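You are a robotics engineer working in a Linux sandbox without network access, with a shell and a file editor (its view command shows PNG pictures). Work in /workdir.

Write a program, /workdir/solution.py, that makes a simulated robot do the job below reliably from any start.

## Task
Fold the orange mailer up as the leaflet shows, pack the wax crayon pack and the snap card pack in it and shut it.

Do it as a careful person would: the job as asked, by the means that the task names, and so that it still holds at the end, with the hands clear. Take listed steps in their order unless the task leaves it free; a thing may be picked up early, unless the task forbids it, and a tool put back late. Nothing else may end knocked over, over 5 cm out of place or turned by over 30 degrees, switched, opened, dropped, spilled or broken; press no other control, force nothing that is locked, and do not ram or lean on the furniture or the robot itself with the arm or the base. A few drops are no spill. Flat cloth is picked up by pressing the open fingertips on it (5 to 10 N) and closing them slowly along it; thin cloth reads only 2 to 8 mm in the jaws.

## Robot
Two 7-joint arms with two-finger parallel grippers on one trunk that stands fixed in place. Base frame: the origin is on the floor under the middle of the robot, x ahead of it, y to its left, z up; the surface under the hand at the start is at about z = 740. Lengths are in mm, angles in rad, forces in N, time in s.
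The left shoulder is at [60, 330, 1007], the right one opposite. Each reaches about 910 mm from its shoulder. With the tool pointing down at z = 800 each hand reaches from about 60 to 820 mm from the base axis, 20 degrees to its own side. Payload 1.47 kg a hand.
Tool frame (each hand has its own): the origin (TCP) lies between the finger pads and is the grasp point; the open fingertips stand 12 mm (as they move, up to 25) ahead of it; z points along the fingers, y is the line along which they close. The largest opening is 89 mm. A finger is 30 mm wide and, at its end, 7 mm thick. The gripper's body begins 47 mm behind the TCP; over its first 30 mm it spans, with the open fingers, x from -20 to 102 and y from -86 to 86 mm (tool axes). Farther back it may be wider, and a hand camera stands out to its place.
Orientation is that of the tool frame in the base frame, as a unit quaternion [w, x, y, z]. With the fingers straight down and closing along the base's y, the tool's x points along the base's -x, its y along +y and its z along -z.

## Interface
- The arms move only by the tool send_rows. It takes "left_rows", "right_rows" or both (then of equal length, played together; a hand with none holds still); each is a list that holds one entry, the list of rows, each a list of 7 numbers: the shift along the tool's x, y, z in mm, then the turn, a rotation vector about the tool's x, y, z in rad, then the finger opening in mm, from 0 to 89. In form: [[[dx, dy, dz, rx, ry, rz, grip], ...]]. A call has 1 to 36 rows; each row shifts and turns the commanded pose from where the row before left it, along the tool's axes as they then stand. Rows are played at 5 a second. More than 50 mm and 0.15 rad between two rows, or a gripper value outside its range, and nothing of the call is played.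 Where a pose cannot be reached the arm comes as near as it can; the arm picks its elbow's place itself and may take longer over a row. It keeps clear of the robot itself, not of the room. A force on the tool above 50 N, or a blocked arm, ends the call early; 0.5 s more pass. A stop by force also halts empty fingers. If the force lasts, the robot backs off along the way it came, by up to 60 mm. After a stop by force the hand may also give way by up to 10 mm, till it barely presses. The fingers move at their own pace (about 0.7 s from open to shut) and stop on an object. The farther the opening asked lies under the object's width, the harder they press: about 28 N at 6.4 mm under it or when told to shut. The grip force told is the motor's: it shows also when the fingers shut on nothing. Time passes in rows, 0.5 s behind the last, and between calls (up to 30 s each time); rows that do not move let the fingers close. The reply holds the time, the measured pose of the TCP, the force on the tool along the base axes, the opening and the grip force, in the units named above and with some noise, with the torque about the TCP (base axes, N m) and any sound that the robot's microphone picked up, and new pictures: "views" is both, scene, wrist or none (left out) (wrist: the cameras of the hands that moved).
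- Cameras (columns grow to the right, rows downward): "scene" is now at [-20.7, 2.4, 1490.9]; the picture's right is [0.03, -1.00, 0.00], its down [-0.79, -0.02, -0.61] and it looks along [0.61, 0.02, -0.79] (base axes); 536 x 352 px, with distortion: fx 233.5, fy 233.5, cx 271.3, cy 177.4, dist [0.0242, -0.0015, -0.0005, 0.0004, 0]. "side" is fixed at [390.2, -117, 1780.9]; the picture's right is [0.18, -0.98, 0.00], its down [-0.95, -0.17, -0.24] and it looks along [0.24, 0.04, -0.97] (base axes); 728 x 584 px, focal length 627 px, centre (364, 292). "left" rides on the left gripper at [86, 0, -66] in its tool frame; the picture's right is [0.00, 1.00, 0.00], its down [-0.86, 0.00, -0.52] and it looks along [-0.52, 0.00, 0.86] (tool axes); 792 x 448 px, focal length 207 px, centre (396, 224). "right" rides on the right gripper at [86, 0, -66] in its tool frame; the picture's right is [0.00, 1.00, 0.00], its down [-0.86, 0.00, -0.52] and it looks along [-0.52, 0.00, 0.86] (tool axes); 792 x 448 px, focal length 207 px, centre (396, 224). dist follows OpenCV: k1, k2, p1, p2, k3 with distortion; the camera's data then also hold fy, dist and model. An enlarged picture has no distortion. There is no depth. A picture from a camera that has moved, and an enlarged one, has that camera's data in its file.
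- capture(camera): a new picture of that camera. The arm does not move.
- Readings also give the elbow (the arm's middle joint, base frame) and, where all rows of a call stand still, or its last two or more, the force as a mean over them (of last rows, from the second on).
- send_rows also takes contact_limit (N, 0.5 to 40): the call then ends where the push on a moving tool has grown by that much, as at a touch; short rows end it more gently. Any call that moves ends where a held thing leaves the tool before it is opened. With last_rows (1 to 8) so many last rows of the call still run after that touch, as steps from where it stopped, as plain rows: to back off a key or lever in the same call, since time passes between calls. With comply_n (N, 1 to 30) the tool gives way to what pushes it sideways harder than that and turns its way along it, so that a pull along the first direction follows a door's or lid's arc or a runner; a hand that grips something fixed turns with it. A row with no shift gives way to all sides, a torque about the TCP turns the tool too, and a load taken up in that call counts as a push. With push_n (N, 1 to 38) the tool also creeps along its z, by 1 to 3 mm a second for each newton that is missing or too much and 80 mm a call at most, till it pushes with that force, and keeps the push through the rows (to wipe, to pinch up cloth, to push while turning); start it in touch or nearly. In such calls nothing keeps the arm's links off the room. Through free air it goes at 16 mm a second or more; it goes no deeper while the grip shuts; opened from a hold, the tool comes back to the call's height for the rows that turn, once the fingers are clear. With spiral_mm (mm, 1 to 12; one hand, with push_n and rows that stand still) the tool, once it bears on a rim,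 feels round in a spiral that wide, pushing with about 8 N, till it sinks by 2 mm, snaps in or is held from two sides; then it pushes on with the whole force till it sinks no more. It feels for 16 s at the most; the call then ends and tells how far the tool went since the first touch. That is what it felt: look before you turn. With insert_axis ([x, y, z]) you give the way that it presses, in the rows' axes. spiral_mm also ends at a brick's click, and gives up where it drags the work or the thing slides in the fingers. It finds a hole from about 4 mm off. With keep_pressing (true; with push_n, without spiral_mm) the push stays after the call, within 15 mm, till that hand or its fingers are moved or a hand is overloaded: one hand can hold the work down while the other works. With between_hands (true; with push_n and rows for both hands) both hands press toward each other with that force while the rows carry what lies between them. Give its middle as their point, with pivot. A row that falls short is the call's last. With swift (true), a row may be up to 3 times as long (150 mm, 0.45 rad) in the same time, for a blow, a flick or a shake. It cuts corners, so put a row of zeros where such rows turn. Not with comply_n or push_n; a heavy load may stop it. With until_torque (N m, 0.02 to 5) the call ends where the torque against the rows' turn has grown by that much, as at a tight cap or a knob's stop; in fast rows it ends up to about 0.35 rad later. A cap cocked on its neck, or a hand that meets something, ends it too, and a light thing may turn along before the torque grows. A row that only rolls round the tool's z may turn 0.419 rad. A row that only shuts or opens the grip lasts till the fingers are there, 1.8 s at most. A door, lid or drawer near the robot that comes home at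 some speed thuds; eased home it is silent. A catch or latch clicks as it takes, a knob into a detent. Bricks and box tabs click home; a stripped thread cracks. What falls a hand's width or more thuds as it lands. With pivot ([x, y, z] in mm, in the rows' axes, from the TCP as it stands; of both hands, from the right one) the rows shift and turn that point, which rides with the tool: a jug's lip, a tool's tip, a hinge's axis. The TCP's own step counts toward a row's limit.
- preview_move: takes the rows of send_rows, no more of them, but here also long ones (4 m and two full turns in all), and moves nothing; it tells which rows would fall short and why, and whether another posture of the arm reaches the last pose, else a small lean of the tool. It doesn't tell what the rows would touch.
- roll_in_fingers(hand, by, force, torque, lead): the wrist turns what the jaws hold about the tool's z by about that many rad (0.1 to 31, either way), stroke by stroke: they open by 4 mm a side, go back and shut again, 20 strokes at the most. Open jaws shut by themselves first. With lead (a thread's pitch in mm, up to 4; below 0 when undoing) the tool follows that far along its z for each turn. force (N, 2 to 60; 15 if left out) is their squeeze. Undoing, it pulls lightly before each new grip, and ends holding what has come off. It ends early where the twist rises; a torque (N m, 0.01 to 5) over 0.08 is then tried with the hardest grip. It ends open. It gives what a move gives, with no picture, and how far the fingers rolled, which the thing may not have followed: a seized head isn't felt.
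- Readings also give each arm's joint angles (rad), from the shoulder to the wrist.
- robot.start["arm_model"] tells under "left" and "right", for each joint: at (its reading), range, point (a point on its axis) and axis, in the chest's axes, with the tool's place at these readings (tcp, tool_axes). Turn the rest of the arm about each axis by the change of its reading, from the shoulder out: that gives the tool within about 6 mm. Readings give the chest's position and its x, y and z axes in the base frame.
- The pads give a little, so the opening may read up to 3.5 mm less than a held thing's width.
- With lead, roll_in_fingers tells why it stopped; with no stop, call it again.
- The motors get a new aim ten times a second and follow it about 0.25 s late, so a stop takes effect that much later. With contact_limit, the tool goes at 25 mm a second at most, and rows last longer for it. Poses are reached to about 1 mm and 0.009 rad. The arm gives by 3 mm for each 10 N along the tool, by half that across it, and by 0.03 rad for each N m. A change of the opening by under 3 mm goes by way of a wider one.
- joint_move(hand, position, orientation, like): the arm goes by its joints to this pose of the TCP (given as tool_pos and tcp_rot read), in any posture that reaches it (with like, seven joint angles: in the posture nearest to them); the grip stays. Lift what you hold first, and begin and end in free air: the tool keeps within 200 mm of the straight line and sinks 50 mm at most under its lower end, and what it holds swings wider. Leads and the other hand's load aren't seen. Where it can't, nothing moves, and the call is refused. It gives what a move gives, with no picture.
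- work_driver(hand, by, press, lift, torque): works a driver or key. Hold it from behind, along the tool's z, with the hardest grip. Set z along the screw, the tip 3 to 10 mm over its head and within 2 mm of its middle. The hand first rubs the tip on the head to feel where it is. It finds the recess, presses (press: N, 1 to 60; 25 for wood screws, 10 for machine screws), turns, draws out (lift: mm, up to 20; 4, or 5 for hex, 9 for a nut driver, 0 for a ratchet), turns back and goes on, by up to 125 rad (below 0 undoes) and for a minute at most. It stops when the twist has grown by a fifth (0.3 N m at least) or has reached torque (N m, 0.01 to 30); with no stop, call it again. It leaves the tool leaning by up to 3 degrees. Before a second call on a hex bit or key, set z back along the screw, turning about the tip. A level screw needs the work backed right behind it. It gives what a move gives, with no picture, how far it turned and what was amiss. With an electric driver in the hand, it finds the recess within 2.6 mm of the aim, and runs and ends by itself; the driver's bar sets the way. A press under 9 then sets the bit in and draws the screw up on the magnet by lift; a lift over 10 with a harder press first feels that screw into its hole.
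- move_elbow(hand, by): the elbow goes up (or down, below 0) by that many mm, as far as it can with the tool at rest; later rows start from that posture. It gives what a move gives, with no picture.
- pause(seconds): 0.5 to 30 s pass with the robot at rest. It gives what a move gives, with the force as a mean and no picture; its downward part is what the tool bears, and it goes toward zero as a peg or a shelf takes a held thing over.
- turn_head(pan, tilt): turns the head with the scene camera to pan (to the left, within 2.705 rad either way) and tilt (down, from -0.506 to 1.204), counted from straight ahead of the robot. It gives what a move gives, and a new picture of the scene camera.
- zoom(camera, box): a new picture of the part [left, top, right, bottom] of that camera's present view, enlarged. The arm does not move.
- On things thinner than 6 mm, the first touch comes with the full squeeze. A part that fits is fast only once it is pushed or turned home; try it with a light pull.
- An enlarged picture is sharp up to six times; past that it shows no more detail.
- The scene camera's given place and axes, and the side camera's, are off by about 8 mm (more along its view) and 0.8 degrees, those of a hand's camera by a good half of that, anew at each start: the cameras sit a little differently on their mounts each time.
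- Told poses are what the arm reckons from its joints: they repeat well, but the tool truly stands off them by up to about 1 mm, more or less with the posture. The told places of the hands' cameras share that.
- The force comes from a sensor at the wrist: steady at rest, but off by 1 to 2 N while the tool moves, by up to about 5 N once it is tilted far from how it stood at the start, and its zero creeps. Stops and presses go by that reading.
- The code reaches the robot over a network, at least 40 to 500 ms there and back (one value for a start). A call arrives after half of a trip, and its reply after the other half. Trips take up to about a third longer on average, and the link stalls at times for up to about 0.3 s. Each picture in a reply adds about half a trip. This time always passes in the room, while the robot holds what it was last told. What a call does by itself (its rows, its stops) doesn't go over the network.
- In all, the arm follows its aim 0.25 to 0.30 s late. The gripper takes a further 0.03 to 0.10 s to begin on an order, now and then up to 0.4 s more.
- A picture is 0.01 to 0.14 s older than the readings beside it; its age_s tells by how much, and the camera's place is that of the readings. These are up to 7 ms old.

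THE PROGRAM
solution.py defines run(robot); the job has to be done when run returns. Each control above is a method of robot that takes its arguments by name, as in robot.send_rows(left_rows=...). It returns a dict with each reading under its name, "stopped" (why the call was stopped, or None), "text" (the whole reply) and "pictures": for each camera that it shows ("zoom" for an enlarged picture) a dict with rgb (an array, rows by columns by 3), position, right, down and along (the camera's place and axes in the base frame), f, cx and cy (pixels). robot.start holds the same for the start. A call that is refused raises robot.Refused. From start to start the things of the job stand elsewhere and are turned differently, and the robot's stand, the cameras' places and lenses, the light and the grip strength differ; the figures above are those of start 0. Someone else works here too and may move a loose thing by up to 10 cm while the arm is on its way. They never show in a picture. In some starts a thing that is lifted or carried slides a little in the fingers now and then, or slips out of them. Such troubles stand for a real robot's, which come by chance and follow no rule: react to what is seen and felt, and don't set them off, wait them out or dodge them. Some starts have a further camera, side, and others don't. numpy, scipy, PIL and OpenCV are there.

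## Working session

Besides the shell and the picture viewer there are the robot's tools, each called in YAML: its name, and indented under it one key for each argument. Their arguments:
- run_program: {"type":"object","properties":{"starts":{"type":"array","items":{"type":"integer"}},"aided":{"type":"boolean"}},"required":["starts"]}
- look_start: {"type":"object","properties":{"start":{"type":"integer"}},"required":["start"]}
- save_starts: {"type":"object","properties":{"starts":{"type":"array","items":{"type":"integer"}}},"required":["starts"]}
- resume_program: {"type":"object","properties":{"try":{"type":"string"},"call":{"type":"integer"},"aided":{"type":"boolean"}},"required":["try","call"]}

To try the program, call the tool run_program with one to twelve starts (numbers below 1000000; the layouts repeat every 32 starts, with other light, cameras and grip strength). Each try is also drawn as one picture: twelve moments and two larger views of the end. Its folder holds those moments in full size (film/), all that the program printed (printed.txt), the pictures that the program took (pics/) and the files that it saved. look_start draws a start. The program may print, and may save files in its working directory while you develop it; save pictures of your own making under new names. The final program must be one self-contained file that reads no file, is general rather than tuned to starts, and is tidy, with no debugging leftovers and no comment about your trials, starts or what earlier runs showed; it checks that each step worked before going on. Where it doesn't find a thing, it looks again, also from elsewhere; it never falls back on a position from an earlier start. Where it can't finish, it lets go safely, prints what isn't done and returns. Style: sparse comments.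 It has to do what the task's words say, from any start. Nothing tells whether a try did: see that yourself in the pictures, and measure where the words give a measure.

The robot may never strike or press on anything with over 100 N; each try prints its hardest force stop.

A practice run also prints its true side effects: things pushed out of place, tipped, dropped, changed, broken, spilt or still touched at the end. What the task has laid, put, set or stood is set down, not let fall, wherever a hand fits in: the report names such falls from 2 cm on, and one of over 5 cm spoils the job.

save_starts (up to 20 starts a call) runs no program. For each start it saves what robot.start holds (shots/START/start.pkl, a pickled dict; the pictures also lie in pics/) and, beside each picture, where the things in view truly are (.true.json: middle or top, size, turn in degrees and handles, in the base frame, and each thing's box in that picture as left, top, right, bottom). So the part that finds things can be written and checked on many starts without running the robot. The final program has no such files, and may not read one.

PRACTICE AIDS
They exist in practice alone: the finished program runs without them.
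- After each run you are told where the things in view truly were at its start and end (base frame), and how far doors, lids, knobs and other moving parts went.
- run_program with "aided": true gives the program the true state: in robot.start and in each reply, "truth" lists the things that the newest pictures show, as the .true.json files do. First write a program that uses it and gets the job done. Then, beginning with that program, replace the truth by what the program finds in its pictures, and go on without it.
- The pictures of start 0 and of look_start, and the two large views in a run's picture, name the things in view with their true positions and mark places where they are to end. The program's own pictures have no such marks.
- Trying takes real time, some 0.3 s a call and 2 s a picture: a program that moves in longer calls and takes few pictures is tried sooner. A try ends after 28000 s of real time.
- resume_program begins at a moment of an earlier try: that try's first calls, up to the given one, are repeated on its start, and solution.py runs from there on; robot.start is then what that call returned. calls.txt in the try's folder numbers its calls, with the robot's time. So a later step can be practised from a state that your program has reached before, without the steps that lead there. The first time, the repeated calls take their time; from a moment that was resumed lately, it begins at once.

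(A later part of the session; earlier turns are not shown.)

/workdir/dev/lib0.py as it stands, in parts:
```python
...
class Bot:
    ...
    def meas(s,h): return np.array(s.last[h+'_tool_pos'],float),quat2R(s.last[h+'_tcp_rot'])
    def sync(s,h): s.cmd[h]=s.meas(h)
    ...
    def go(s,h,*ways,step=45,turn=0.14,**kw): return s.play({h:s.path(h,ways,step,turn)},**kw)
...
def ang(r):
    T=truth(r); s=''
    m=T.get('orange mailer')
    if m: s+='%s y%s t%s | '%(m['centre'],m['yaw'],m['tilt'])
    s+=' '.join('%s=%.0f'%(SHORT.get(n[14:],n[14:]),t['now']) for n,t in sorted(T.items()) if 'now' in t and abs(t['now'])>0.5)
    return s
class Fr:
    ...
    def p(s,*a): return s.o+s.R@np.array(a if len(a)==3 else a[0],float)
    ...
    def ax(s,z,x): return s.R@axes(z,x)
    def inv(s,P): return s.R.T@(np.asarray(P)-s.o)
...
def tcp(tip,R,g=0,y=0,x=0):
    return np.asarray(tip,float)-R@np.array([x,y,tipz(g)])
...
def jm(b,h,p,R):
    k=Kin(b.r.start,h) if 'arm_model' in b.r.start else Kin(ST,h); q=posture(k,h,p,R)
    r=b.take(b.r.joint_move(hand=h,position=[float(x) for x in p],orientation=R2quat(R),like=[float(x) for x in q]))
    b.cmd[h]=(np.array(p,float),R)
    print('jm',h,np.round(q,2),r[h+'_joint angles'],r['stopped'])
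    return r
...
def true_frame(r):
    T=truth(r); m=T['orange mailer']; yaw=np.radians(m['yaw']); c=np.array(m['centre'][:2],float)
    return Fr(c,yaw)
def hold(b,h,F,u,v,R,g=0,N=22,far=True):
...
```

run_program:
  starts: [15,14,25]
  aided: true

```text
start 15: the program ran to its end; ended at 42 s after 27 calls; force stops 0; side effects: gift mailer is still touched; picture: runs/013_start15/film.png
truly, at the start (base frame, mm): orange mailer middle [556.0, 32.0, 741.0], turned -100.0 degrees; wax crayon pack middle [735.0, 240.0, 749.0], turned -114.0 degrees; orange mailer inside top [560.0, 31.0, 743.0], turned -100.0 degrees; snap card pack middle [693.0, -278.0, 749.0], turned -16.0 degrees
truly, at the end (base frame, mm): orange mailer middle [558.0, 31.0, 741.0], turned -100.0 degrees; wax crayon pack middle [735.0, 240.0, 749.0], turned -114.0 degrees; orange mailer inside top [562.0, 30.0, 743.0], turned -100.0 degrees; snap card pack middle [693.0, -278.0, 749.0], turned -16.0 degrees; orange mailer front wall middle [471.0, 46.0, 742.0], turned to 0.1 degrees (shut 90.0, open 0.0); orange mailer back wall middle [645.0, 15.0, 741.0], turned to -0.0 degrees (shut 90.0, open 0.0); orange mailer left outer wall middle [580.0, 154.0, 742.0], turned to 0.0 degrees (shut 90.0, open 0.0); orange mailer left front ear middle [493.0, 159.0, 742.0], turned to 0.0 degrees (shut 90.0, open 0.0); orange mailer left back ear middle [663.0, 129.0, 742.0], turned to 0.0 degrees (shut 90.0, open 0.0); orange mailer right outer wall middle [536.0, -92.0, 742.0], turned to 0.0 degrees (shut 90.0, open 0.0); orange mailer left wall top middle [586.0, 188.0, 742.0], turned to -0.0 degrees (shut 90.0, open 0.0); orange mailer right front ear middle [452.0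, -67.0, 742.0], turned to 0.0 degrees (shut 90.0, open 0.0); orange mailer right back ear middle [623.0, -98.0, 742.0], turned to 0.0 degrees (shut 90.0, open 0.0); orange mailer right wall top middle [530.0, -127.0, 742.0], turned to -0.0 degrees (shut 90.0, open 0.0); orange mailer lid middle [730.0, 0.0, 741.0], turned to 0.0 degrees (shut 90.0, open 0.0); orange mailer left inner wall middle [592.0, 222.0, 742.0], turned to -0.0 degrees (shut 90.0, open 0.0)
truly, parts that move: orange mailer right inner wall turns from 90 (shut) to 0 (open) degrees: 0 at the start, 0 to 0 on the way, -0 at the end; orange mailer right wall top turns from 90 (shut) to 0 (open) degrees: 0 at the start, 0 to 0 on the way, -0 at the end; orange mailer right front ear turns from 90 (shut) to 0 (open) degrees: -0 at the start, -0 to -0 on the way, 0 at the end; orange mailer right outer wall turns from 90 (shut) to 0 (open) degrees: -0 at the start, -0 to -0 on the way, 0 at the end; orange mailer right back ear turns from 90 (shut) to 0 (open) degrees: 0 at the start, 0 to 0 on the way, 0 at the end; orange mailer front wall turns from 90 (shut) to 0 (open) degrees: 0 at the start, 0 to 0.1 on the way, 0.1 at the end; orange mailer right lid wing turns from 90 (shut) to 0 (open) degrees: 0 at the start, 0 to 0 on the way, 0 at the end; orange mailer back wall turns from 90 (shut) to 0 (open) degrees: -0 at the start, -0 to -0 on the way, -0 at the end
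 row 6 (left hand): the force on the tool changed by as much as was asked; the commanded pose now lies on the row's line, as far along as the tool got
hold l t=12 tcp[-12.4   0.7  24.6] F[-0.6 -4.8 20.1] o=0.0 | [557.0, 31.0, 741.0] y-100.0 t0 | 
jm right [ 0.3  0.1 -0.   2.2  0.   0.8  0.5] [0.246, 0.147, 0.028, 2.176, -0.007, 0.82, 0.456] None
STOP stopped in row 6 (right hand): the force on the tool changed by as much as was asked; the commanded pose now lies on the row's line, as far along as the tool got
touch r t=19 tcp[237.   -0.5  24.2] F[ 0.   0.  -0.1] o=0.0 | [557.0, 31.0, 741.0] y-100.0 t0 | 
STOP stopped in row 3 (right hand): the force on the tool changed by as much as was asked; the commanded pose now lies on the row's line, as far along as the tool got
edge r t=21 tcp[235.4  -0.4  24.4] F[-0.2 -0.2  0.4] o=0.0 | [557.0, 31.0, 741.0] y-100.0 t0 | 
edge+ r t=22 tcp[235.4  -0.2  24.4] F[ 1.4 -0.5  2.6] o=0.0 | [557.0, 31.0, 741.0] y-100.0 t0 | 
up 6 r t=23 tcp[234.2   0.1  37. ] F[-0.1 -0.1 -0.2] o=0.0 | [557.0, 31.0, 741.0] y-100.0 t0 | 
up 15 r t=25 tcp[230.3  -0.3  57.4] F[ 0.1 -0.2  0.1] o=0.0 | [557.0, 31.0, 741.0] y-100.0 t0 | 
up 30 r t=26 tcp[217.8   0.2  89.1] F[-0.1 -0.  -0.1] o=0.0 | [557.0, 31.0, 741.0] y-100.0 t0 | 
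off r t=28 tcp[242.7  -0.1 168.9] F[0.1 0.  0.3] o=0.0 | [557.0, 31.0, 742.0] y-100.0 t0 | 
jm right [ 0.9  0.2 -0.1  2.   0.   0.8  2.5] [0.859, 0.243, -0.084, 2.049, 0.026, 0.85, 2.506] None
STOP stopped in row 6 (right hand): the force on the tool changed by as much as was asked; the commanded pose now lies on the row's line, as far along as the tool got
touch r t=34 tcp[  30.4 -132.9   24.4] F[ 0.2 -0.3  0.8] o=0.0 | [558.0, 31.0, 742.0] y-100.0 t0 | 
STOP stopped in row 3 (right hand): the force on the tool changed by as much as was asked; the commanded pose now lies on the row's line, as far along as the tool got
edge r t=36 tcp[  29.8 -131.8   24.2] F[-0.1 -0.1  0.2] o=0.0 | [558.0, 31.0, 741.0] y-100.0 t0 | 
edge+ r t=37 tcp[  29.4 -131.5   24.2] F[-0.  -1.6  2.5] o=0.0 | [558.0, 31.0, 741.0] y-100.0 t0 | 
up 6 r t=38 tcp[  30.1 -130.4   30.1] F[0.2 0.2 0.2] o=0.0 | [558.0, 31.0, 741.0] y-100.0 t0 | 
up 15 r t=40 tcp[  29.9 -128.4   39.3] F[-0.1  0.2  0. ] o=0.0 | [558.0, 31.0, 741.0] y-100.0 t0 | 
up 30 r t=41 tcp[  29.8 -122.7   55.2] F[-0.4  0.  -0.2] o=0.0 | [558.0, 31.0, 741.0] y-100.0 t0 | 
off r t=42 tcp[  30.2 -148.2  134.4] F[ 0.2 -0.5 -0.4] o=0.0 | [558.0, 31.0, 741.0] y-100.0 t0 | 
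69.12587070465088

start 14: the program ran to its end; ended at 45 s after 27 calls; force stops 0; side effects: gift mailer is still touched; picture: runs/013_start14/film.png
truly, at the start (base frame, mm): orange mailer middle [572.0, 85.0, 741.0], turned -89.0 degrees; wax crayon pack middle [723.0, 440.0, 749.0], turned -125.0 degrees; orange mailer inside top [576.0, 85.0, 743.0], turned -89.0 degrees; snap card pack middle [698.0, -98.0, 749.0], turned 90.0 degrees; orange mailer right front ear middle [487.0, -31.0, 741.0], turned to -0.0 degrees (shut 90.0, open 0.0); orange mailer right inner wall middle [575.0, -109.0, 741.0], turned to 0.0 degrees (shut 90.0, open 0.0); orange mailer right wall top middle [574.0, -74.0, 741.0], turned to 0.0 degrees (shut 90.0, open 0.0); orange mailer right outer wall middle [574.0, -40.0, 741.0], turned to -0.0 degrees (shut 90.0, open 0.0); orange mailer front wall middle [484.0, 84.0, 741.0], turned to 0.0 degrees (shut 90.0, open 0.0); orange mailer right back ear middle [660.0, -28.0, 741.0], turned to 0.0 degrees (shut 90.0, open 0.0); orange mailer back wall middle [660.0, 87.0, 741.0], turned to -0.0 degrees (shut 90.0, open 0.0); orange mailer right lid wing middle [748.0, -17.0, 741.0], turned to 0.0 degrees (shut 90.0, open 0.0); orange mailer left front ear middle [483.0, 199.0, 741.0], turned to -0.0 degrees (shut 90.0, open 0.0); orange mailer left outer wall middle [570.0, 210.0, 741.0], turned to -0.0 degrees (shut 90.0, open 0.0); orange mailer lid middle [746.0, 88.0, 741.0], turned to -0.0 degrees (shut 90.0, open 0.0); orange mailer left back ear middle [657.0, 202.0, 741.0], turned to 0.0 degrees (shut 90.0, open 0.0)
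truly, at the end (base frame, mm): orange mailer middle [581.0, 87.0, 741.0], turned -89.0 degrees; wax crayon pack middle [723.0, 440.0, 749.0], turned -125.0 degrees; orange mailer inside top [585.0, 87.0, 743.0], turned -89.0 degrees; snap card pack middle [698.0, -98.0, 749.0], turned 90.0 degrees; orange mailer front wall middle [493.0, 85.0, 742.0], turned to 0.0 degrees (shut 90.0, open 0.0); orange mailer back wall middle [669.0, 89.0, 741.0], turned to -0.0 degrees (shut 90.0, open 0.0); orange mailer left outer wall middle [578.0, 212.0, 742.0], turned to 0.0 degrees (shut 90.0, open 0.0); orange mailer left front ear middle [492.0, 200.0, 742.0], turned to 0.0 degrees (shut 90.0, open 0.0); orange mailer right outer wall middle [584.0, -38.0, 742.0], turned to 0.0 degrees (shut 90.0, open 0.0); orange mailer left back ear middle [665.0, 204.0, 742.0], turned to 0.0 degrees (shut 90.0, open 0.0); orange mailer left wall top middle [578.0, 247.0, 742.0], turned to -0.0 degrees (shut 90.0, open 0.0); orange mailer right front ear middle [497.0, -30.0, 742.0], turned to 0.0 degrees (shut 90.0, open 0.0); orange mailer right back ear middle [670.0, -26.0, 742.0], turned to 0.0 degrees (shut 90.0, open 0.0); orange mailer right wall top middle [585.0, -73.0, 742.0], turned to -0.0 degrees (shut 90.0, open 0.0); orange mailer lid middle [756.0, 91.0, 741.0], turned to 0.0 degrees (shut 90.0, open 0.0); orange mailer left inner wall middle [577.0, 281.0, 742.0], turned to -0.0 degrees (shut 90.0, open 0.0)
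truly, parts that move: orange mailer right front ear turns from 90 (shut) to 0 (open) degrees: -0 at the start, -0 to -0 on the way, 0 at the end; orange mailer right inner wall turns from 90 (shut) to 0 (open) degrees: 0 at the start, 0 to 0 on the way, 0 at the end; orange mailer right wall top turns from 90 (shut) to 0 (open) degrees: 0 at the start, 0 to 0 on the way, -0 at the end; orange mailer right outer wall turns from 90 (shut) to 0 (open) degrees: -0 at the start, -0 to 0.1 on the way, 0 at the end; orange mailer front wall turns from 90 (shut) to 0 (open) degrees: 0 at the start, 0 to 0.1 on the way, 0 at the end; orange mailer right back ear turns from 90 (shut) to 0 (open) degrees: 0 at the start, 0 to 0 on the way, 0 at the end; orange mailer back wall turns from 90 (shut) to 0 (open) degrees: -0 at the start, -0 to -0 on the way, -0 at the end; orange mailer right lid wing turns from 90 (shut) to 0 (open) degrees: 0 at the start, 0 to 0 on the way, 0 at the end
1798043170.177666
params 30 4 2.5
jm left [ 0.3  0.3  0.   1.9  0.7  0.9 -0.2] [0.215, 0.278, 0.056, 1.944, 0.674, 0.878, -0.145] None
STOP stopped in row 5 (left hand): the force on the tool changed by as much as was asked; the commanded pose now lies on the row's line, as far along as the tool got
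hold l t=12 tcp[-12.5   1.   24.3] F[-1.1 -3.6 19.2] o=0.0 | [573.0, 85.0, 741.0] y-89.0 t0 | 
jm right [ 0.3  0.4 -0.   1.9  0.1  0.9  0.3] [0.361, 0.368, -0.019, 1.871, 0.093, 0.881, 0.271] None
STOP stopped in row 6 (right hand): the force on the tool changed by as much as was asked; the commanded pose now lies on the row's line, as far along as the tool got
touch r t=19 tcp[217.2   0.3  26.4] F[-0.  -0.1  0.3] o=29.7 | [573.0, 85.0, 741.0] y-89.0 t0 | 
STOP stopped in row 6 (right hand): the force on the tool changed by as much as was asked; the commanded pose now lies on the row's line, as far along as the tool got
edge r t=22 tcp[210.    0.2  26.4] F[0.  0.  0.7] o=29.9 | [573.0, 86.0, 741.0] y-89.0 t0 | 
edge+ r t=23 tcp[209.9   0.3  26.3] F[ 1.3 -0.5  2.2] o=29.7 | [573.0, 86.0, 741.0] y-89.0 t0 | 
up 6 r t=24 tcp[209.2   0.1  39. ] F[ 0.2 -0.3 -0.3] o=29.7 | [573.0, 86.0, 741.0] y-89.0 t0 | 
up 15 r t=27 tcp[205.1  -0.3  59.3] F[ 0.2 -0.1 -0.1] o=29.7 | [573.0, 86.0, 741.0] y-89.0 t0 | 
up 30 r t=28 tcp[192.7  -0.4  90.3] F[ 0.2 -0.1 -0.2] o=29.7 | [573.0, 86.0, 741.0] y-89.0 t0 | 
off r t=29 tcp[218.   -1.1 170.4] F[ 0.3 -0.1  0. ] o=29.7 | [574.0, 86.0, 741.0] y-89.0 t0 | 
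jm right [ 1.   0.4 -0.3  1.9  0.1  0.8  2.3] [1.014, 0.361, -0.255, 1.902, 0.054, 0.84, 2.293] None
STOP stopped in row 6 (right hand): the force on the tool changed by as much as was asked; the commanded pose now lies on the row's line, as far along as the tool got
touch r t=36 tcp[  29.7 -113.9   26.4] F[ 0.2 -0.1  0.2] o=29.7 | [574.0, 86.0, 741.0] y-89.0 t0 | 
edge r t=39 tcp[ 29.4 -97.6  26.3] F[ 0.4 -0.9  0.2] o=29.9 | [580.0, 87.0, 741.0] y-89.0 t0 | 
edge+ r t=40 tcp[ 29.4 -96.9  26.9] F[ 0.1 -0.9  0.3] o=29.9 | [581.0, 87.0, 741.0] y-89.0 t0 | 
up 6 r t=41 tcp[ 29.5 -96.8  32.5] F[ 0.1 -0.1 -0.1] o=29.7 | [581.0, 87.0, 741.0] y-89.0 t0 | 
up 15 r t=42 tcp[ 29.8 -94.6  42. ] F[ 0.2 -0.   0.2] o=29.7 | [581.0, 87.0, 741.0] y-89.0 t0 | 
up 30 r t=44 tcp[ 29.7 -88.4  57.4] F[ 0.3 -0.2 -0.4] o=29.7 | [581.0, 87.0, 741.0] y-89.0 t0 | 
off r t=45 tcp[  29.2 -114.1  137.2] F[-0.1 -0.1  0.2] o=29.7 | [581.0, 87.0, 741.0] y-89.0 t0 | 
75.40648484230042

start 25: the program ran to its end; ended at 45 s after 27 calls; force stops 0; side effects: gift mailer is still touched; picture: runs/013_start25/film.png
truly, at the start (base frame, mm): orange mailer middle [545.0, 34.0, 741.0], turned -88.0 degrees; wax crayon pack middle [612.0, 443.0, 749.0], turned 1.0 degrees; orange mailer inside top [549.0, 34.0, 743.0], turned -88.0 degrees; snap card pack middle [604.0, -292.0, 749.0], turned -69.0 degrees; orange mailer right front ear middle [463.0, -85.0, 741.0], turned to -0.0 degrees (shut 90.0, open 0.0); orange mailer left inner wall middle [537.0, 228.0, 741.0], turned to 0.0 degrees (shut 90.0, open 0.0); orange mailer right inner wall middle [553.0, -160.0, 741.0], turned to 0.0 degrees (shut 90.0, open 0.0); orange mailer right wall top middle [552.0, -126.0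, 741.0], turned to 0.0 degrees (shut 90.0, open 0.0); orange mailer left wall top middle [538.0, 193.0, 741.0], turned to 0.0 degrees (shut 90.0, open 0.0); orange mailer left front ear middle [454.0, 145.0, 741.0], turned to -0.0 degrees (shut 90.0, open 0.0); orange mailer right outer wall middle [550.0, -91.0, 741.0], turned to -0.0 degrees (shut 90.0, open 0.0); orange mailer left outer wall middle [540.0, 159.0, 741.0], turned to -0.0 degrees (shut 90.0, open 0.0); orange mailer front wall middle [457.0, 30.0, 741.0], turned to 0.0 degrees (shut 90.0, open 0.0); orange mailer right back ear middle [636.0, -77.0, 741.0], turned to 0.0 degrees (shut 90.0, open 0.0); orange mailer left back ear middle [627.0, 152.0, 741.0], turned to 0.0 degrees (shut 90.0, open 0.0); orange mailer back wall middle [633.0, 37.0, 741.0], turned to -0.0 degrees (shut 90.0, open 0.0)
truly, at the end (base frame, mm): orange mailer middle [547.0, 33.0, 741.0], turned -88.0 degrees; wax crayon pack middle [612.0, 443.0, 749.0], turned 1.0 degrees; orange mailer inside top [551.0, 33.0, 743.0], turned -88.0 degrees; snap card pack middle [604.0, -292.0, 749.0], turned -69.0 degrees; orange mailer front wall middle [459.0, 29.0, 742.0], turned to 0.0 degrees (shut 90.0, open 0.0); orange mailer back wall middle [635.0, 36.0, 741.0], turned to 0.0 degrees (shut 90.0, open 0.0); orange mailer left outer wall middle [542.0, 158.0, 742.0], turned to 0.0 degrees (shut 90.0, open 0.0); orange mailer left front ear middle [456.0, 144.0, 742.0], turned to 0.0 degrees (shut 90.0, open 0.0); orange mailer left back ear middle [629.0, 151.0, 742.0], turned to 0.0 degrees (shut 90.0, open 0.0); orange mailer right outer wall middle [552.0, -92.0, 742.0], turned to 0.0 degrees (shut 90.0, open 0.0); orange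 mailer left wall top middle [540.0, 192.0, 742.0], turned to -0.0 degrees (shut 90.0, open 0.0); orange mailer right front ear middle [465.0, -86.0, 742.0], turned to 0.0 degrees (shut 90.0, open 0.0); orange mailer right back ear middle [638.0, -79.0, 742.0], turned to 0.0 degrees (shut 90.0, open 0.0); orange mailer right wall top middle [554.0, -127.0, 742.0], turned to -0.0 degrees (shut 90.0, open 0.0); orange mailer lid middle [721.0, 40.0, 741.0], turned to -0.0 degrees (shut 90.0, open 0.0); orange mailer left inner wall middle [539.0, 227.0, 742.0], turned to -0.0 degrees (shut 90.0, open 0.0)
truly, parts that move: orange mailer right front ear turns from 90 (shut) to 0 (open) degrees: -0 at the start, -0 to -0 on the way, 0 at the end; orange mailer left inner wall turns from 90 (shut) to 0 (open) degrees: 0 at the start, 0 to 0 on the way, -0 at the end; orange mailer right inner wall turns from 90 (shut) to 0 (open) degrees: 0 at the start, 0 to 0 on the way, -0 at the end; orange mailer right wall top turns from 90 (shut) to 0 (open) degrees: 0 at the start, 0 to 0 on the way, -0 at the end; orange mailer left wall top turns from 90 (shut) to 0 (open) degrees: 0 at the start, 0 to 0 on the way, -0 at the end; orange mailer left front ear turns from 90 (shut) to 0 (open) degrees: -0 at the start, -0 to -0 on the way, 0 at the end; orange mailer right outer wall turns from 90 (shut) to 0 (open) degrees: -0 at the start, -0 to -0 on the way, 0 at the end; orange mailer left outer wall turns from 90 (shut) to 0 (open) degrees: -0 at the start, -0 to -0 on the way, 0 at the end
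 stopped in row 6 (left hand): the force on the tool changed by as much as was asked; the commanded pose now lies on the row's line, as far along as the tool got
hold l t=12 tcp[-12.2   1.6  24.4] F[-2.3 -3.8 19.5] o=0.0 | [546.0, 33.0, 741.0] y-88.0 t0 | 
jm right [ 0.2  0.2 -0.   2.1  0.2  0.8  0. ] [0.197, 0.243, 0.0, 2.058, 0.185, 0.829, 0.038] None
STOP stopped in row 6 (right hand): the force on the tool changed by as much as was asked; the commanded pose now lies on the row's line, as far along as the tool got
touch r t=20 tcp[240.7  -0.1  24.6] F[-0.2  0.5  0.1] o=0.0 | [546.0, 33.0, 741.0] y-88.0 t0 | 
STOP stopped in row 3 (right hand): the force on the tool changed by as much as was asked; the commanded pose now lies on the row's line, as far along as the tool got
edge r t=22 tcp[239.5   0.1  24.4] F[-0.8  0.3  1.1] o=0.0 | [546.0, 33.0, 741.0] y-88.0 t0 | 
edge+ r t=23 tcp[239.7   0.4  24.4] F[ 1.1 -0.1  2.6] o=0.0 | [546.0, 33.0, 741.0] y-88.0 t0 | 
up 6 r t=25 tcp[238.6  -0.   37. ] F[-0.2  0.4  0. ] o=0.0 | [546.0, 33.0, 741.0] y-88.0 t0 | 
up 15 r t=26 tcp[234.6   0.1  57.5] F[-0.1  0.7  0. ] o=0.0 | [546.0, 33.0, 741.0] y-88.0 t0 | 
up 30 r t=28 tcp[221.4   0.2  88.8] F[-0.4  0.7 -0.2] o=0.0 | [546.0, 33.0, 741.0] y-88.0 t0 | 
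off r t=29 tcp[247.6   0.7 168.8] F[-0.6  0.1  0. ] o=0.0 | [547.0, 33.0, 741.0] y-88.0 t0 | 
jm right [ 0.7  0.1  0.1  2.3 -0.2  0.7  2.4] [0.688, 0.113, 0.096, 2.257, -0.164, 0.675, 2.442] None
STOP stopped in row 6 (right hand): the force on the tool changed by as much as was asked; the commanded pose now lies on the row's line, as far along as the tool got
touch r t=36 tcp[  30.3 -136.3   24.5] F[ 0.1 -0.1  0.2] o=0.0 | [547.0, 33.0, 741.0] y-88.0 t0 | 
STOP stopped in row 3 (right hand): the force on the tool changed by as much as was asked; the commanded pose now lies on the row's line, as far along as the tool got
edge r t=38 tcp[  30.  -135.4   24.6] F[-0.2  0.2 -0.4] o=0.0 | [547.0, 33.0, 741.0] y-88.0 t0 | 
edge+ r t=39 tcp[  29.7 -134.9   24.5] F[-0.1 -1.1  2.3] o=0.0 | [547.0, 33.0, 741.0] y-88.0 t0 | 
up 6 r t=40 tcp[  29.9 -134.7   30.3] F[-0.1  0.3 -0.4] o=0.0 | [547.0, 33.0, 741.0] y-88.0 t0 | 
up 15 r t=42 tcp[  30.4 -132.6   40.4] F[-0.3  0.2 -0.4] o=0.0 | [547.0, 33.0, 741.0] y-88.0 t0 | 
up 30 r t=43 tcp[  30.  -126.1   55.5] F[ 0.1 -0.  -0.1] o=0.0 | [547.0, 33.0, 741.0] y-88.0 t0 | 
off r t=45 tcp[  30.2 -152.3  134.7] F[ 0.   0.  -0.1] o=0.0 | [547.0, 33.0, 741.0] y-88.0 t0 | 
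73.6335380077362
```

```bash
cd /workdir; for d in $(ls -d runs/* | tail -3); do echo $d; grep -v '^STOP\|^jm' $d/printed.txt | cut -c1-170; done
```

```text
runs/013_start14
1798043170.177666
params 30 4 2.5
hold l t=12 tcp[-12.5   1.   24.3] F[-1.1 -3.6 19.2] o=0.0 | [573.0, 85.0, 741.0] y-89.0 t0 | 
touch r t=19 tcp[217.2   0.3  26.4] F[-0.  -0.1  0.3] o=29.7 | [573.0, 85.0, 741.0] y-89.0 t0 | 
edge r t=22 tcp[210.    0.2  26.4] F[0.  0.  0.7] o=29.9 | [573.0, 86.0, 741.0] y-89.0 t0 | 
edge+ r t=23 tcp[209.9   0.3  26.3] F[ 1.3 -0.5  2.2] o=29.7 | [573.0, 86.0, 741.0] y-89.0 t0 | 
up 6 r t=24 tcp[209.2   0.1  39. ] F[ 0.2 -0.3 -0.3] o=29.7 | [573.0, 86.0, 741.0] y-89.0 t0 | 
up 15 r t=27 tcp[205.1  -0.3  59.3] F[ 0.2 -0.1 -0.1] o=29.7 | [573.0, 86.0, 741.0] y-89.0 t0 | 
up 30 r t=28 tcp[192.7  -0.4  90.3] F[ 0.2 -0.1 -0.2] o=29.7 | [573.0, 86.0, 741.0] y-89.0 t0 | 
off r t=29 tcp[218.   -1.1 170.4] F[ 0.3 -0.1  0. ] o=29.7 | [574.0, 86.0, 741.0] y-89.0 t0 | 
touch r t=36 tcp[  29.7 -113.9   26.4] F[ 0.2 -0.1  0.2] o=29.7 | [574.0, 86.0, 741.0] y-89.0 t0 | 
edge r t=39 tcp[ 29.4 -97.6  26.3] F[ 0.4 -0.9  0.2] o=29.9 | [580.0, 87.0, 741.0] y-89.0 t0 | 
edge+ r t=40 tcp[ 29.4 -96.9  26.9] F[ 0.1 -0.9  0.3] o=29.9 | [581.0, 87.0, 741.0] y-89.0 t0 | 
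up 6 r t=41 tcp[ 29.5 -96.8  32.5] F[ 0.1 -0.1 -0.1] o=29.7 | [581.0, 87.0, 741.0] y-89.0 t0 | 
up 15 r t=42 tcp[ 29.8 -94.6  42. ] F[ 0.2 -0.   0.2] o=29.7 | [581.0, 87.0, 741.0] y-89.0 t0 | 
up 30 r t=44 tcp[ 29.7 -88.4  57.4] F[ 0.3 -0.2 -0.4] o=29.7 | [581.0, 87.0, 741.0] y-89.0 t0 | 
off r t=45 tcp[  29.2 -114.1  137.2] F[-0.1 -0.1  0.2] o=29.7 | [581.0, 87.0, 741.0] y-89.0 t0 | 
75.40648484230042
runs/013_start15
1798043169.2216222
params 0 0 2.5
hold l t=12 tcp[-12.4   0.7  24.6] F[-0.6 -4.8 20.1] o=0.0 | [557.0, 31.0, 741.0] y-100.0 t0 | 
touch r t=19 tcp[237.   -0.5  24.2] F[ 0.   0.  -0.1] o=0.0 | [557.0, 31.0, 741.0] y-100.0 t0 | 
edge r t=21 tcp[235.4  -0.4  24.4] F[-0.2 -0.2  0.4] o=0.0 | [557.0, 31.0, 741.0] y-100.0 t0 | 
edge+ r t=22 tcp[235.4  -0.2  24.4] F[ 1.4 -0.5  2.6] o=0.0 | [557.0, 31.0, 741.0] y-100.0 t0 | 
up 6 r t=23 tcp[234.2   0.1  37. ] F[-0.1 -0.1 -0.2] o=0.0 | [557.0, 31.0, 741.0] y-100.0 t0 | 
up 15 r t=25 tcp[230.3  -0.3  57.4] F[ 0.1 -0.2  0.1] o=0.0 | [557.0, 31.0, 741.0] y-100.0 t0 | 
up 30 r t=26 tcp[217.8   0.2  89.1] F[-0.1 -0.  -0.1] o=0.0 | [557.0, 31.0, 741.0] y-100.0 t0 | 
off r t=28 tcp[242.7  -0.1 168.9] F[0.1 0.  0.3] o=0.0 | [557.0, 31.0, 742.0] y-100.0 t0 | 
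touch r t=34 tcp[  30.4 -132.9   24.4] F[ 0.2 -0.3  0.8] o=0.0 | [558.0, 31.0, 742.0] y-100.0 t0 | 
edge r t=36 tcp[  29.8 -131.8   24.2] F[-0.1 -0.1  0.2] o=0.0 | [558.0, 31.0, 741.0] y-100.0 t0 | 
edge+ r t=37 tcp[  29.4 -131.5   24.2] F[-0.  -1.6  2.5] o=0.0 | [558.0, 31.0, 741.0] y-100.0 t0 | 
up 6 r t=38 tcp[  30.1 -130.4   30.1] F[0.2 0.2 0.2] o=0.0 | [558.0, 31.0, 741.0] y-100.0 t0 | 
up 15 r t=40 tcp[  29.9 -128.4   39.3] F[-0.1  0.2  0. ] o=0.0 | [558.0, 31.0, 741.0] y-100.0 t0 | 
up 30 r t=41 tcp[  29.8 -122.7   55.2] F[-0.4  0.  -0.2] o=0.0 | [558.0, 31.0, 741.0] y-100.0 t0 | 
off r t=42 tcp[  30.2 -148.2  134.4] F[ 0.2 -0.5 -0.4] o=0.0 | [558.0, 31.0, 741.0] y-100.0 t0 | 
69.12587070465088
runs/013_start25
1798043169.9305027
params 0 8 2.5
hold l t=12 tcp[-12.2   1.6  24.4] F[-2.3 -3.8 19.5] o=0.0 | [546.0, 33.0, 741.0] y-88.0 t0 | 
touch r t=20 tcp[240.7  -0.1  24.6] F[-0.2  0.5  0.1] o=0.0 | [546.0, 33.0, 741.0] y-88.0 t0 | 
edge r t=22 tcp[239.5   0.1  24.4] F[-0.8  0.3  1.1] o=0.0 | [546.0, 33.0, 741.0] y-88.0 t0 | 
edge+ r t=23 tcp[239.7   0.4  24.4] F[ 1.1 -0.1  2.6] o=0.0 | [546.0, 33.0, 741.0] y-88.0 t0 | 
up 6 r t=25 tcp[238.6  -0.   37. ] F[-0.2  0.4  0. ] o=0.0 | [546.0, 33.0, 741.0] y-88.0 t0 | 
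up 15 r t=26 tcp[234.6   0.1  57.5] F[-0.1  0.7  0. ] o=0.0 | [546.0, 33.0, 741.0] y-88.0 t0 | 
up 30 r t=28 tcp[221.4   0.2  88.8] F[-0.4  0.7 -0.2] o=0.0 | [546.0, 33.0, 741.0] y-88.0 t0 | 
off r t=29 tcp[247.6   0.7 168.8] F[-0.6  0.1  0. ] o=0.0 | [547.0, 33.0, 741.0] y-88.0 t0 | 
touch r t=36 tcp[  30.3 -136.3   24.5] F[ 0.1 -0.1  0.2] o=0.0 | [547.0, 33.0, 741.0] y-88.0 t0 | 
edge r t=38 tcp[  30.  -135.4   24.6] F[-0.2  0.2 -0.4] o=0.0 | [547.0, 33.0, 741.0] y-88.0 t0 | 
edge+ r t=39 tcp[  29.7 -134.9   24.5] F[-0.1 -1.1  2.3] o=0.0 | [547.0, 33.0, 741.0] y-88.0 t0 | 
up 6 r t=40 tcp[  29.9 -134.7   30.3] F[-0.1  0.3 -0.4] o=0.0 | [547.0, 33.0, 741.0] y-88.0 t0 | 
up 15 r t=42 tcp[  30.4 -132.6   40.4] F[-0.3  0.2 -0.4] o=0.0 | [547.0, 33.0, 741.0] y-88.0 t0 | 
up 30 r t=43 tcp[  30.  -126.1   55.5] F[ 0.1 -0.  -0.1] o=0.0 | [547.0, 33.0, 741.0] y-88.0 t0 | 
off r t=45 tcp[  30.2 -152.3  134.7] F[ 0.   0.  -0.1] o=0.0 | [547.0, 33.0, 741.0] y-88.0 t0 | 
73.6335380077362
```

```bash
cd /workdir; cat >> dev/lib0.py <<'E'
_log=open('log.txt','w',buffering=1) if __name__!='lib0' else None
def print(*a):
    import builtins
    builtins.print(*a,file=_log)
def st(b,h,F,tag=''):
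    r=b.last; s='%s t=%.0f'%(tag,r['t'])
    for h in ('left','right'):
        s+=' %s%s F%s'%(h[0].upper(),F.inv(b.meas(h)[0]),F.R.T@np.array(r[h+'_contact_force']))
    import re
    print(re.sub(r'\[ +','[',re.sub(' +',' ',s)),'|',ang(r))
E
cat > dev/e6.py <<'E'
def run(robot):
    b=Bot(robot); t0=time.time(); F=true_frame(robot.start)
    yaw=round(np.degrees(F.yaw)); g,tilt,over={-100:(0,0,3),-89:(30,4,3),-88:(0,8,3),-98:(30,-3,3)}[yaw]
    print('params',g,tilt,over)
    b.go('right',([420,-300,1000],))
    hold(b,'left',F,0,0,F.ax([0.6,0,-1],[0,1,0])); hp=b.cmd['left'][0].copy()
    for name,E,d,L in (('side',(223.5,0),(-1,0),130),('front',(30,-119),(0,1),62)):
        F=Fr(true_frame(b.last).o,F.yaw)
        d=np.array([*d,0.]); E=np.array([*E,0.]); th=np.radians(tilt); Z=np.array([0,0,1.])
        side=np.cross(d,Z); side*=1 if side@[1,1,0]>0 else -1
        R=F.ax(d*np.sin(th)-Z*np.cos(th),side); sg=np.sign(R[:,1]@F.d(d)); y=sg*6 if g==0 else -sg*g/2
        at=lambda P:tcp(F.p(P),R,g,y=y)
        jm(b,'right',at(E-5*d+100*Z),R)
        b.go('right',(at(E-5*d+50*Z),R,g),(at(E-5*d+6*Z),)); st(b,'right',F,'before')
        b.go('right',(at(E-5*d-5*Z),),step=2,contact_limit=2); st(b,'right',F,'touch')
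        b.sync('left'); b.go('left',(b.cmd['left'][0]-[0,0,max(0,22-b.last['left_contact_force'][2])*0.45],)); st(b,'left',F,'repress')
        b.go('right',(b.cmd['right'][0]+F.d(d)*(5+over),),step=2); st(b,'right',F,'edge')
        p0=b.cmd['right'][0]
        for a0,a1 in ((0,6),(6,15),(15,30)):
            b.go('right',*[(p0+F.d(d*L*(1-np.cos(a))+Z*L*np.sin(a)),) for a in np.radians(np.linspace(a0,a1,5)[1:])]); st(b,'right',F,'up %d'%a1)
        b.go('right',(b.cmd['right'][0]-F.d(d)*25,),(b.cmd['right'][0]-F.d(d)*25+80*Z,)); st(b,'right',F,'off')
    print(time.time()-t0)
E
cat dev/lib0.py dev/e6.py > solution.py; cat > show.sh <<'E'
#!/bin/bash
cd /workdir; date; n=$(ls runs | tail -1 | cut -c1-3); n=${1:-$n}
for d in runs/${n}_*; do echo "== $d"; grep -v '^STOP stopped in row.*changed by as much\|^jm' $d/log.txt | cut -c1-230; done
E
chmod +x show.sh
```

```text
(no output)
```

run_program:
  starts: [15,14,25]
  aided: true

```text
start 15: the program ran to its end; ended at 41 s after 25 calls; force stops 0; side effects: gift mailer is still touched; picture: runs/014_start15/film.png
truly, at the start (base frame, mm): orange mailer middle [556.0, 32.0, 741.0], turned -100.0 degrees; wax crayon pack middle [735.0, 240.0, 749.0], turned -114.0 degrees; orange mailer inside top [560.0, 31.0, 743.0], turned -100.0 degrees; snap card pack middle [693.0, -278.0, 749.0], turned -16.0 degrees
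truly, at the end (base frame, mm): orange mailer middle [561.0, 29.0, 741.0], turned -100.0 degrees; wax crayon pack middle [735.0, 240.0, 749.0], turned -114.0 degrees; orange mailer inside top [565.0, 29.0, 743.0], turned -100.0 degrees; snap card pack middle [693.0, -278.0, 749.0], turned -16.0 degrees; orange mailer back wall middle [648.0, 14.0, 741.0], turned to 0.0 degrees (shut 90.0, open 0.0); orange mailer front wall middle [475.0, 45.0, 742.0], turned to 0.9 degrees (shut 90.0, open 0.0); orange mailer left outer wall middle [583.0, 152.0, 742.0], turned to 0.0 degrees (shut 90.0, open 0.0); orange mailer left back ear middle [667.0, 127.0, 742.0], turned to 0.0 degrees (shut 90.0, open 0.0); orange mailer left front ear middle [496.0, 158.0, 742.0], turned to 0.0 degrees (shut 90.0, open 0.0); orange mailer right outer wall middle [539.0, -94.0, 742.0], turned to 0.7 degrees (shut 90.0, open 0.0); orange mailer left wall top middle [590.0, 187.0, 742.0], turned to -0.0 degrees (shut 90.0, open 0.0); orange mailer right back ear middle [626.0, -99.0, 742.0], turned to 0.0 degrees (shut 90.0, open 0.0); orange mailer right front ear middle [456.0, -69.0, 742.0], turned to 0.0 degrees (shut 90.0, open 0.0); orange mailer right wall top middle [533.0, -128.0, 742.0], turned to -0.7 degrees (shut 90.0, open 0.0); orange mailer lid middle [733.0, -1.0, 741.0], turned to -0.0 degrees (shut 90.0, open 0.0); orange mailer left inner wall middle [596.0, 220.0, 742.0], turned to -0.0 degrees (shut 90.0, open 0.0)
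truly, parts that move: orange mailer right inner wall turns from 90 (shut) to 0 (open) degrees: 0 at the start, -0.9 to 7.3 on the way, -0.9 at the end; orange mailer right wall top turns from 90 (shut) to 0 (open) degrees: 0 at the start, -0.8 to 7.8 on the way, -0.7 at the end; orange mailer right front ear turns from 90 (shut) to 0 (open) degrees: -0 at the start, -0 to -0 on the way, 0 at the end; orange mailer right outer wall turns from 90 (shut) to 0 (open) degrees: -0 at the start, -0 to 7.5 on the way, 0.7 at the end; orange mailer right back ear turns from 90 (shut) to 0 (open) degrees: 0 at the start, 0 to 0 on the way, 0 at the end; orange mailer front wall turns from 90 (shut) to 0 (open) degrees: 0 at the start, 0 to 0.9 on the way, 0.9 at the end; orange mailer right lid wing turns from 90 (shut) to 0 (open) degrees: 0 at the start, 0 to 0 on the way, 0 at the end; orange mailer back wall turns from 90 (shut) to 0 (open) degrees: -0 at the start, -0 to -0 on the way, 0 at the end

start 14: the program ran to its end; ended at 43 s after 25 calls; force stops 0; side effects: gift mailer is still touched; picture: runs/014_start14/film.png
truly, at the start (base frame, mm): orange mailer middle [572.0, 85.0, 741.0], turned -89.0 degrees; wax crayon pack middle [723.0, 440.0, 749.0], turned -125.0 degrees; orange mailer inside top [576.0, 85.0, 743.0], turned -89.0 degrees; snap card pack middle [698.0, -98.0, 749.0], turned 90.0 degrees; orange mailer right front ear middle [487.0, -31.0, 741.0], turned to -0.0 degrees (shut 90.0, open 0.0); orange mailer right inner wall middle [575.0, -109.0, 741.0], turned to 0.0 degrees (shut 90.0, open 0.0); orange mailer right wall top middle [574.0, -74.0, 741.0], turned to 0.0 degrees (shut 90.0, open 0.0); orange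 mailer right outer wall middle [574.0, -40.0, 741.0], turned to -0.0 degrees (shut 90.0, open 0.0); orange mailer front wall middle [484.0, 84.0, 741.0], turned to 0.0 degrees (shut 90.0, open 0.0); orange mailer right back ear middle [660.0, -28.0, 741.0], turned to 0.0 degrees (shut 90.0, open 0.0); orange mailer back wall middle [660.0, 87.0, 741.0], turned to -0.0 degrees (shut 90.0, open 0.0); orange mailer right lid wing middle [748.0, -17.0, 741.0], turned to 0.0 degrees (shut 90.0, open 0.0); orange mailer left front ear middle [483.0, 199.0, 741.0], turned to -0.0 degrees (shut 90.0, open 0.0); orange mailer left outer wall middle [570.0, 210.0, 741.0], turned to -0.0 degrees (shut 90.0, open 0.0); orange mailer lid middle [746.0, 88.0, 741.0], turned to -0.0 degrees (shut 90.0, open 0.0); orange mailer left back ear middle [657.0, 202.0, 741.0], turned to 0.0 degrees (shut 90.0, open 0.0)
truly, at the end (base frame, mm): orange mailer middle [578.0, 84.0, 741.0], turned -89.0 degrees; wax crayon pack middle [723.0, 440.0, 749.0], turned -125.0 degrees; orange mailer inside top [582.0, 84.0, 743.0], turned -89.0 degrees; snap card pack middle [698.0, -98.0, 749.0], turned 90.0 degrees; orange mailer back wall middle [666.0, 85.0, 742.0], turned to 0.0 degrees (shut 90.0, open 0.0); orange mailer front wall middle [490.0, 82.0, 742.0], turned to 0.9 degrees (shut 90.0, open 0.0); orange mailer left outer wall middle [575.0, 209.0, 742.0], turned to 0.0 degrees (shut 90.0, open 0.0); orange mailer left back ear middle [662.0, 200.0, 742.0], turned to 0.0 degrees (shut 90.0, open 0.0); orange mailer left front ear middle [489.0, 197.0, 742.0], turned to 0.0 degrees (shut 90.0, open 0.0); orange mailer right outer wall middle [580.0, -41.0, 742.0], turned to 0.6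 degrees (shut 90.0, open 0.0); orange mailer left wall top middle [575.0, 244.0, 742.0], turned to -0.0 degrees (shut 90.0, open 0.0); orange mailer right back ear middle [666.0, -30.0, 742.0], turned to 0.1 degrees (shut 90.0, open 0.0); orange mailer right front ear middle [493.0, -33.0, 742.0], turned to 0.0 degrees (shut 90.0, open 0.0); orange mailer right wall top middle [581.0, -76.0, 742.0], turned to -0.5 degrees (shut 90.0, open 0.0); orange mailer lid middle [752.0, 87.0, 742.0], turned to -0.0 degrees (shut 90.0, open 0.0); orange mailer left inner wall middle [574.0, 278.0, 742.0], turned to -0.0 degrees (shut 90.0, open 0.0)
truly, parts that move: orange mailer right front ear turns from 90 (shut) to 0 (open) degrees: -0 at the start, -0 to -0 on the way, 0 at the end; orange mailer right inner wall turns from 90 (shut) to 0 (open) degrees: 0 at the start, -0.8 to 7.2 on the way, -0.8 at the end; orange mailer right wall top turns from 90 (shut) to 0 (open) degrees: 0 at the start, -0.8 to 7.7 on the way, -0.5 at the end; orange mailer right outer wall turns from 90 (shut) to 0 (open) degrees: -0 at the start, -0 to 7.8 on the way, 0.6 at the end; orange mailer front wall turns from 90 (shut) to 0 (open) degrees: 0 at the start, 0 to 0.9 on the way, 0.9 at the end; orange mailer right back ear turns from 90 (shut) to 0 (open) degrees: 0 at the start, 0 to 0.1 on the way, 0.1 at the end; orange mailer back wall turns from 90 (shut) to 0 (open) degrees: -0 at the start, -0 to -0 on the way, 0 at the end; orange mailer right lid wing turns from 90 (shut) to 0 (open) degrees: 0 at the start, 0 to 0 on the way, 0 at the end

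start 25: the program ran to its end; ended at 43 s after 25 calls; force stops 0; side effects: gift mailer is still touched; picture: runs/014_start25/film.png
truly, at the start (base frame, mm): orange mailer middle [545.0, 34.0, 741.0], turned -88.0 degrees; wax crayon pack middle [612.0, 443.0, 749.0], turned 1.0 degrees; orange mailer inside top [549.0, 34.0, 743.0], turned -88.0 degrees; snap card pack middle [604.0, -292.0, 749.0], turned -69.0 degrees; orange mailer right front ear middle [463.0, -85.0, 741.0], turned to -0.0 degrees (shut 90.0, open 0.0); orange mailer left inner wall middle [537.0, 228.0, 741.0], turned to 0.0 degrees (shut 90.0, open 0.0); orange mailer right inner wall middle [553.0, -160.0, 741.0], turned to 0.0 degrees (shut 90.0, open 0.0); orange mailer right wall top middle [552.0, -126.0, 741.0], turned to 0.0 degrees (shut 90.0, open 0.0); orange mailer left wall top middle [538.0, 193.0, 741.0], turned to 0.0 degrees (shut 90.0, open 0.0); orange mailer left front ear middle [454.0, 145.0, 741.0], turned to -0.0 degrees (shut 90.0, open 0.0); orange mailer right outer wall middle [550.0, -91.0, 741.0], turned to -0.0 degrees (shut 90.0, open 0.0); orange mailer left outer wall middle [540.0, 159.0, 741.0], turned to -0.0 degrees (shut 90.0, open 0.0); orange mailer front wall middle [457.0, 30.0, 741.0], turned to 0.0 degrees (shut 90.0, open 0.0); orange mailer right back ear middle [636.0, -77.0, 741.0], turned to 0.0 degrees (shut 90.0, open 0.0); orange mailer left back ear middle [627.0, 152.0, 741.0], turned to 0.0 degrees (shut 90.0, open 0.0); orange mailer back wall middle [633.0, 37.0, 741.0], turned to -0.0 degrees (shut 90.0, open 0.0)
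truly, at the end (base frame, mm): orange mailer middle [548.0, 32.0, 741.0], turned -88.0 degrees; wax crayon pack middle [612.0, 443.0, 749.0], turned 1.0 degrees; orange mailer inside top [552.0, 32.0, 743.0], turned -88.0 degrees; snap card pack middle [604.0, -292.0, 749.0], turned -69.0 degrees; orange mailer back wall middle [636.0, 36.0, 741.0], turned to 0.0 degrees (shut 90.0, open 0.0); orange mailer front wall middle [460.0, 28.0, 741.0], turned to 0.0 degrees (shut 90.0, open 0.0); orange mailer left outer wall middle [543.0, 157.0, 742.0], turned to 0.0 degrees (shut 90.0, open 0.0); orange mailer left back ear middle [630.0, 151.0, 742.0], turned to 0.0 degrees (shut 90.0, open 0.0); orange mailer left front ear middle [456.0, 143.0, 742.0], turned to 0.0 degrees (shut 90.0, open 0.0); orange mailer right outer wall middle [553.0, -93.0, 742.0], turned to 0.0 degrees (shut 90.0, open 0.0); orange mailer left wall top middle [541.0, 192.0, 742.0], turned to -0.0 degrees (shut 90.0, open 0.0); orange mailer right back ear middle [639.0, -79.0, 741.0], turned to 0.0 degrees (shut 90.0, open 0.0); orange mailer right front ear middle [466.0, -86.0, 742.0], turned to 0.0 degrees (shut 90.0, open 0.0); orange mailer lid middle [722.0, 39.0, 742.0], turned to 0.0 degrees (shut 90.0, open 0.0); orange mailer right wall top middle [554.0, -128.0, 742.0], turned to -0.0 degrees (shut 90.0, open 0.0); orange mailer left inner wall middle [540.0, 226.0, 742.0], turned to -0.0 degrees (shut 90.0, open 0.0)
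truly, parts that move: orange mailer right front ear turns from 90 (shut) to 0 (open) degrees: -0 at the start, -0 to -0 on the way, 0 at the end; orange mailer left inner wall turns from 90 (shut) to 0 (open) degrees: 0 at the start, 0 to 0 on the way, -0 at the end; orange mailer right inner wall turns from 90 (shut) to 0 (open) degrees: 0 at the start, 0 to 0 on the way, -0 at the end; orange mailer right wall top turns from 90 (shut) to 0 (open) degrees: 0 at the start, 0 to 0 on the way, -0 at the end; orange mailer left wall top turns from 90 (shut) to 0 (open) degrees: 0 at the start, 0 to 0 on the way, -0 at the end; orange mailer left front ear turns from 90 (shut) to 0 (open) degrees: -0 at the start, -0 to -0 on the way, 0 at the end; orange mailer right outer wall turns from 90 (shut) to 0 (open) degrees: -0 at the start, -0 to -0 on the way, 0 at the end; orange mailer left outer wall turns from 90 (shut) to 0 (open) degrees: -0 at the start, -0 to -0 on the way, 0 at the end
```

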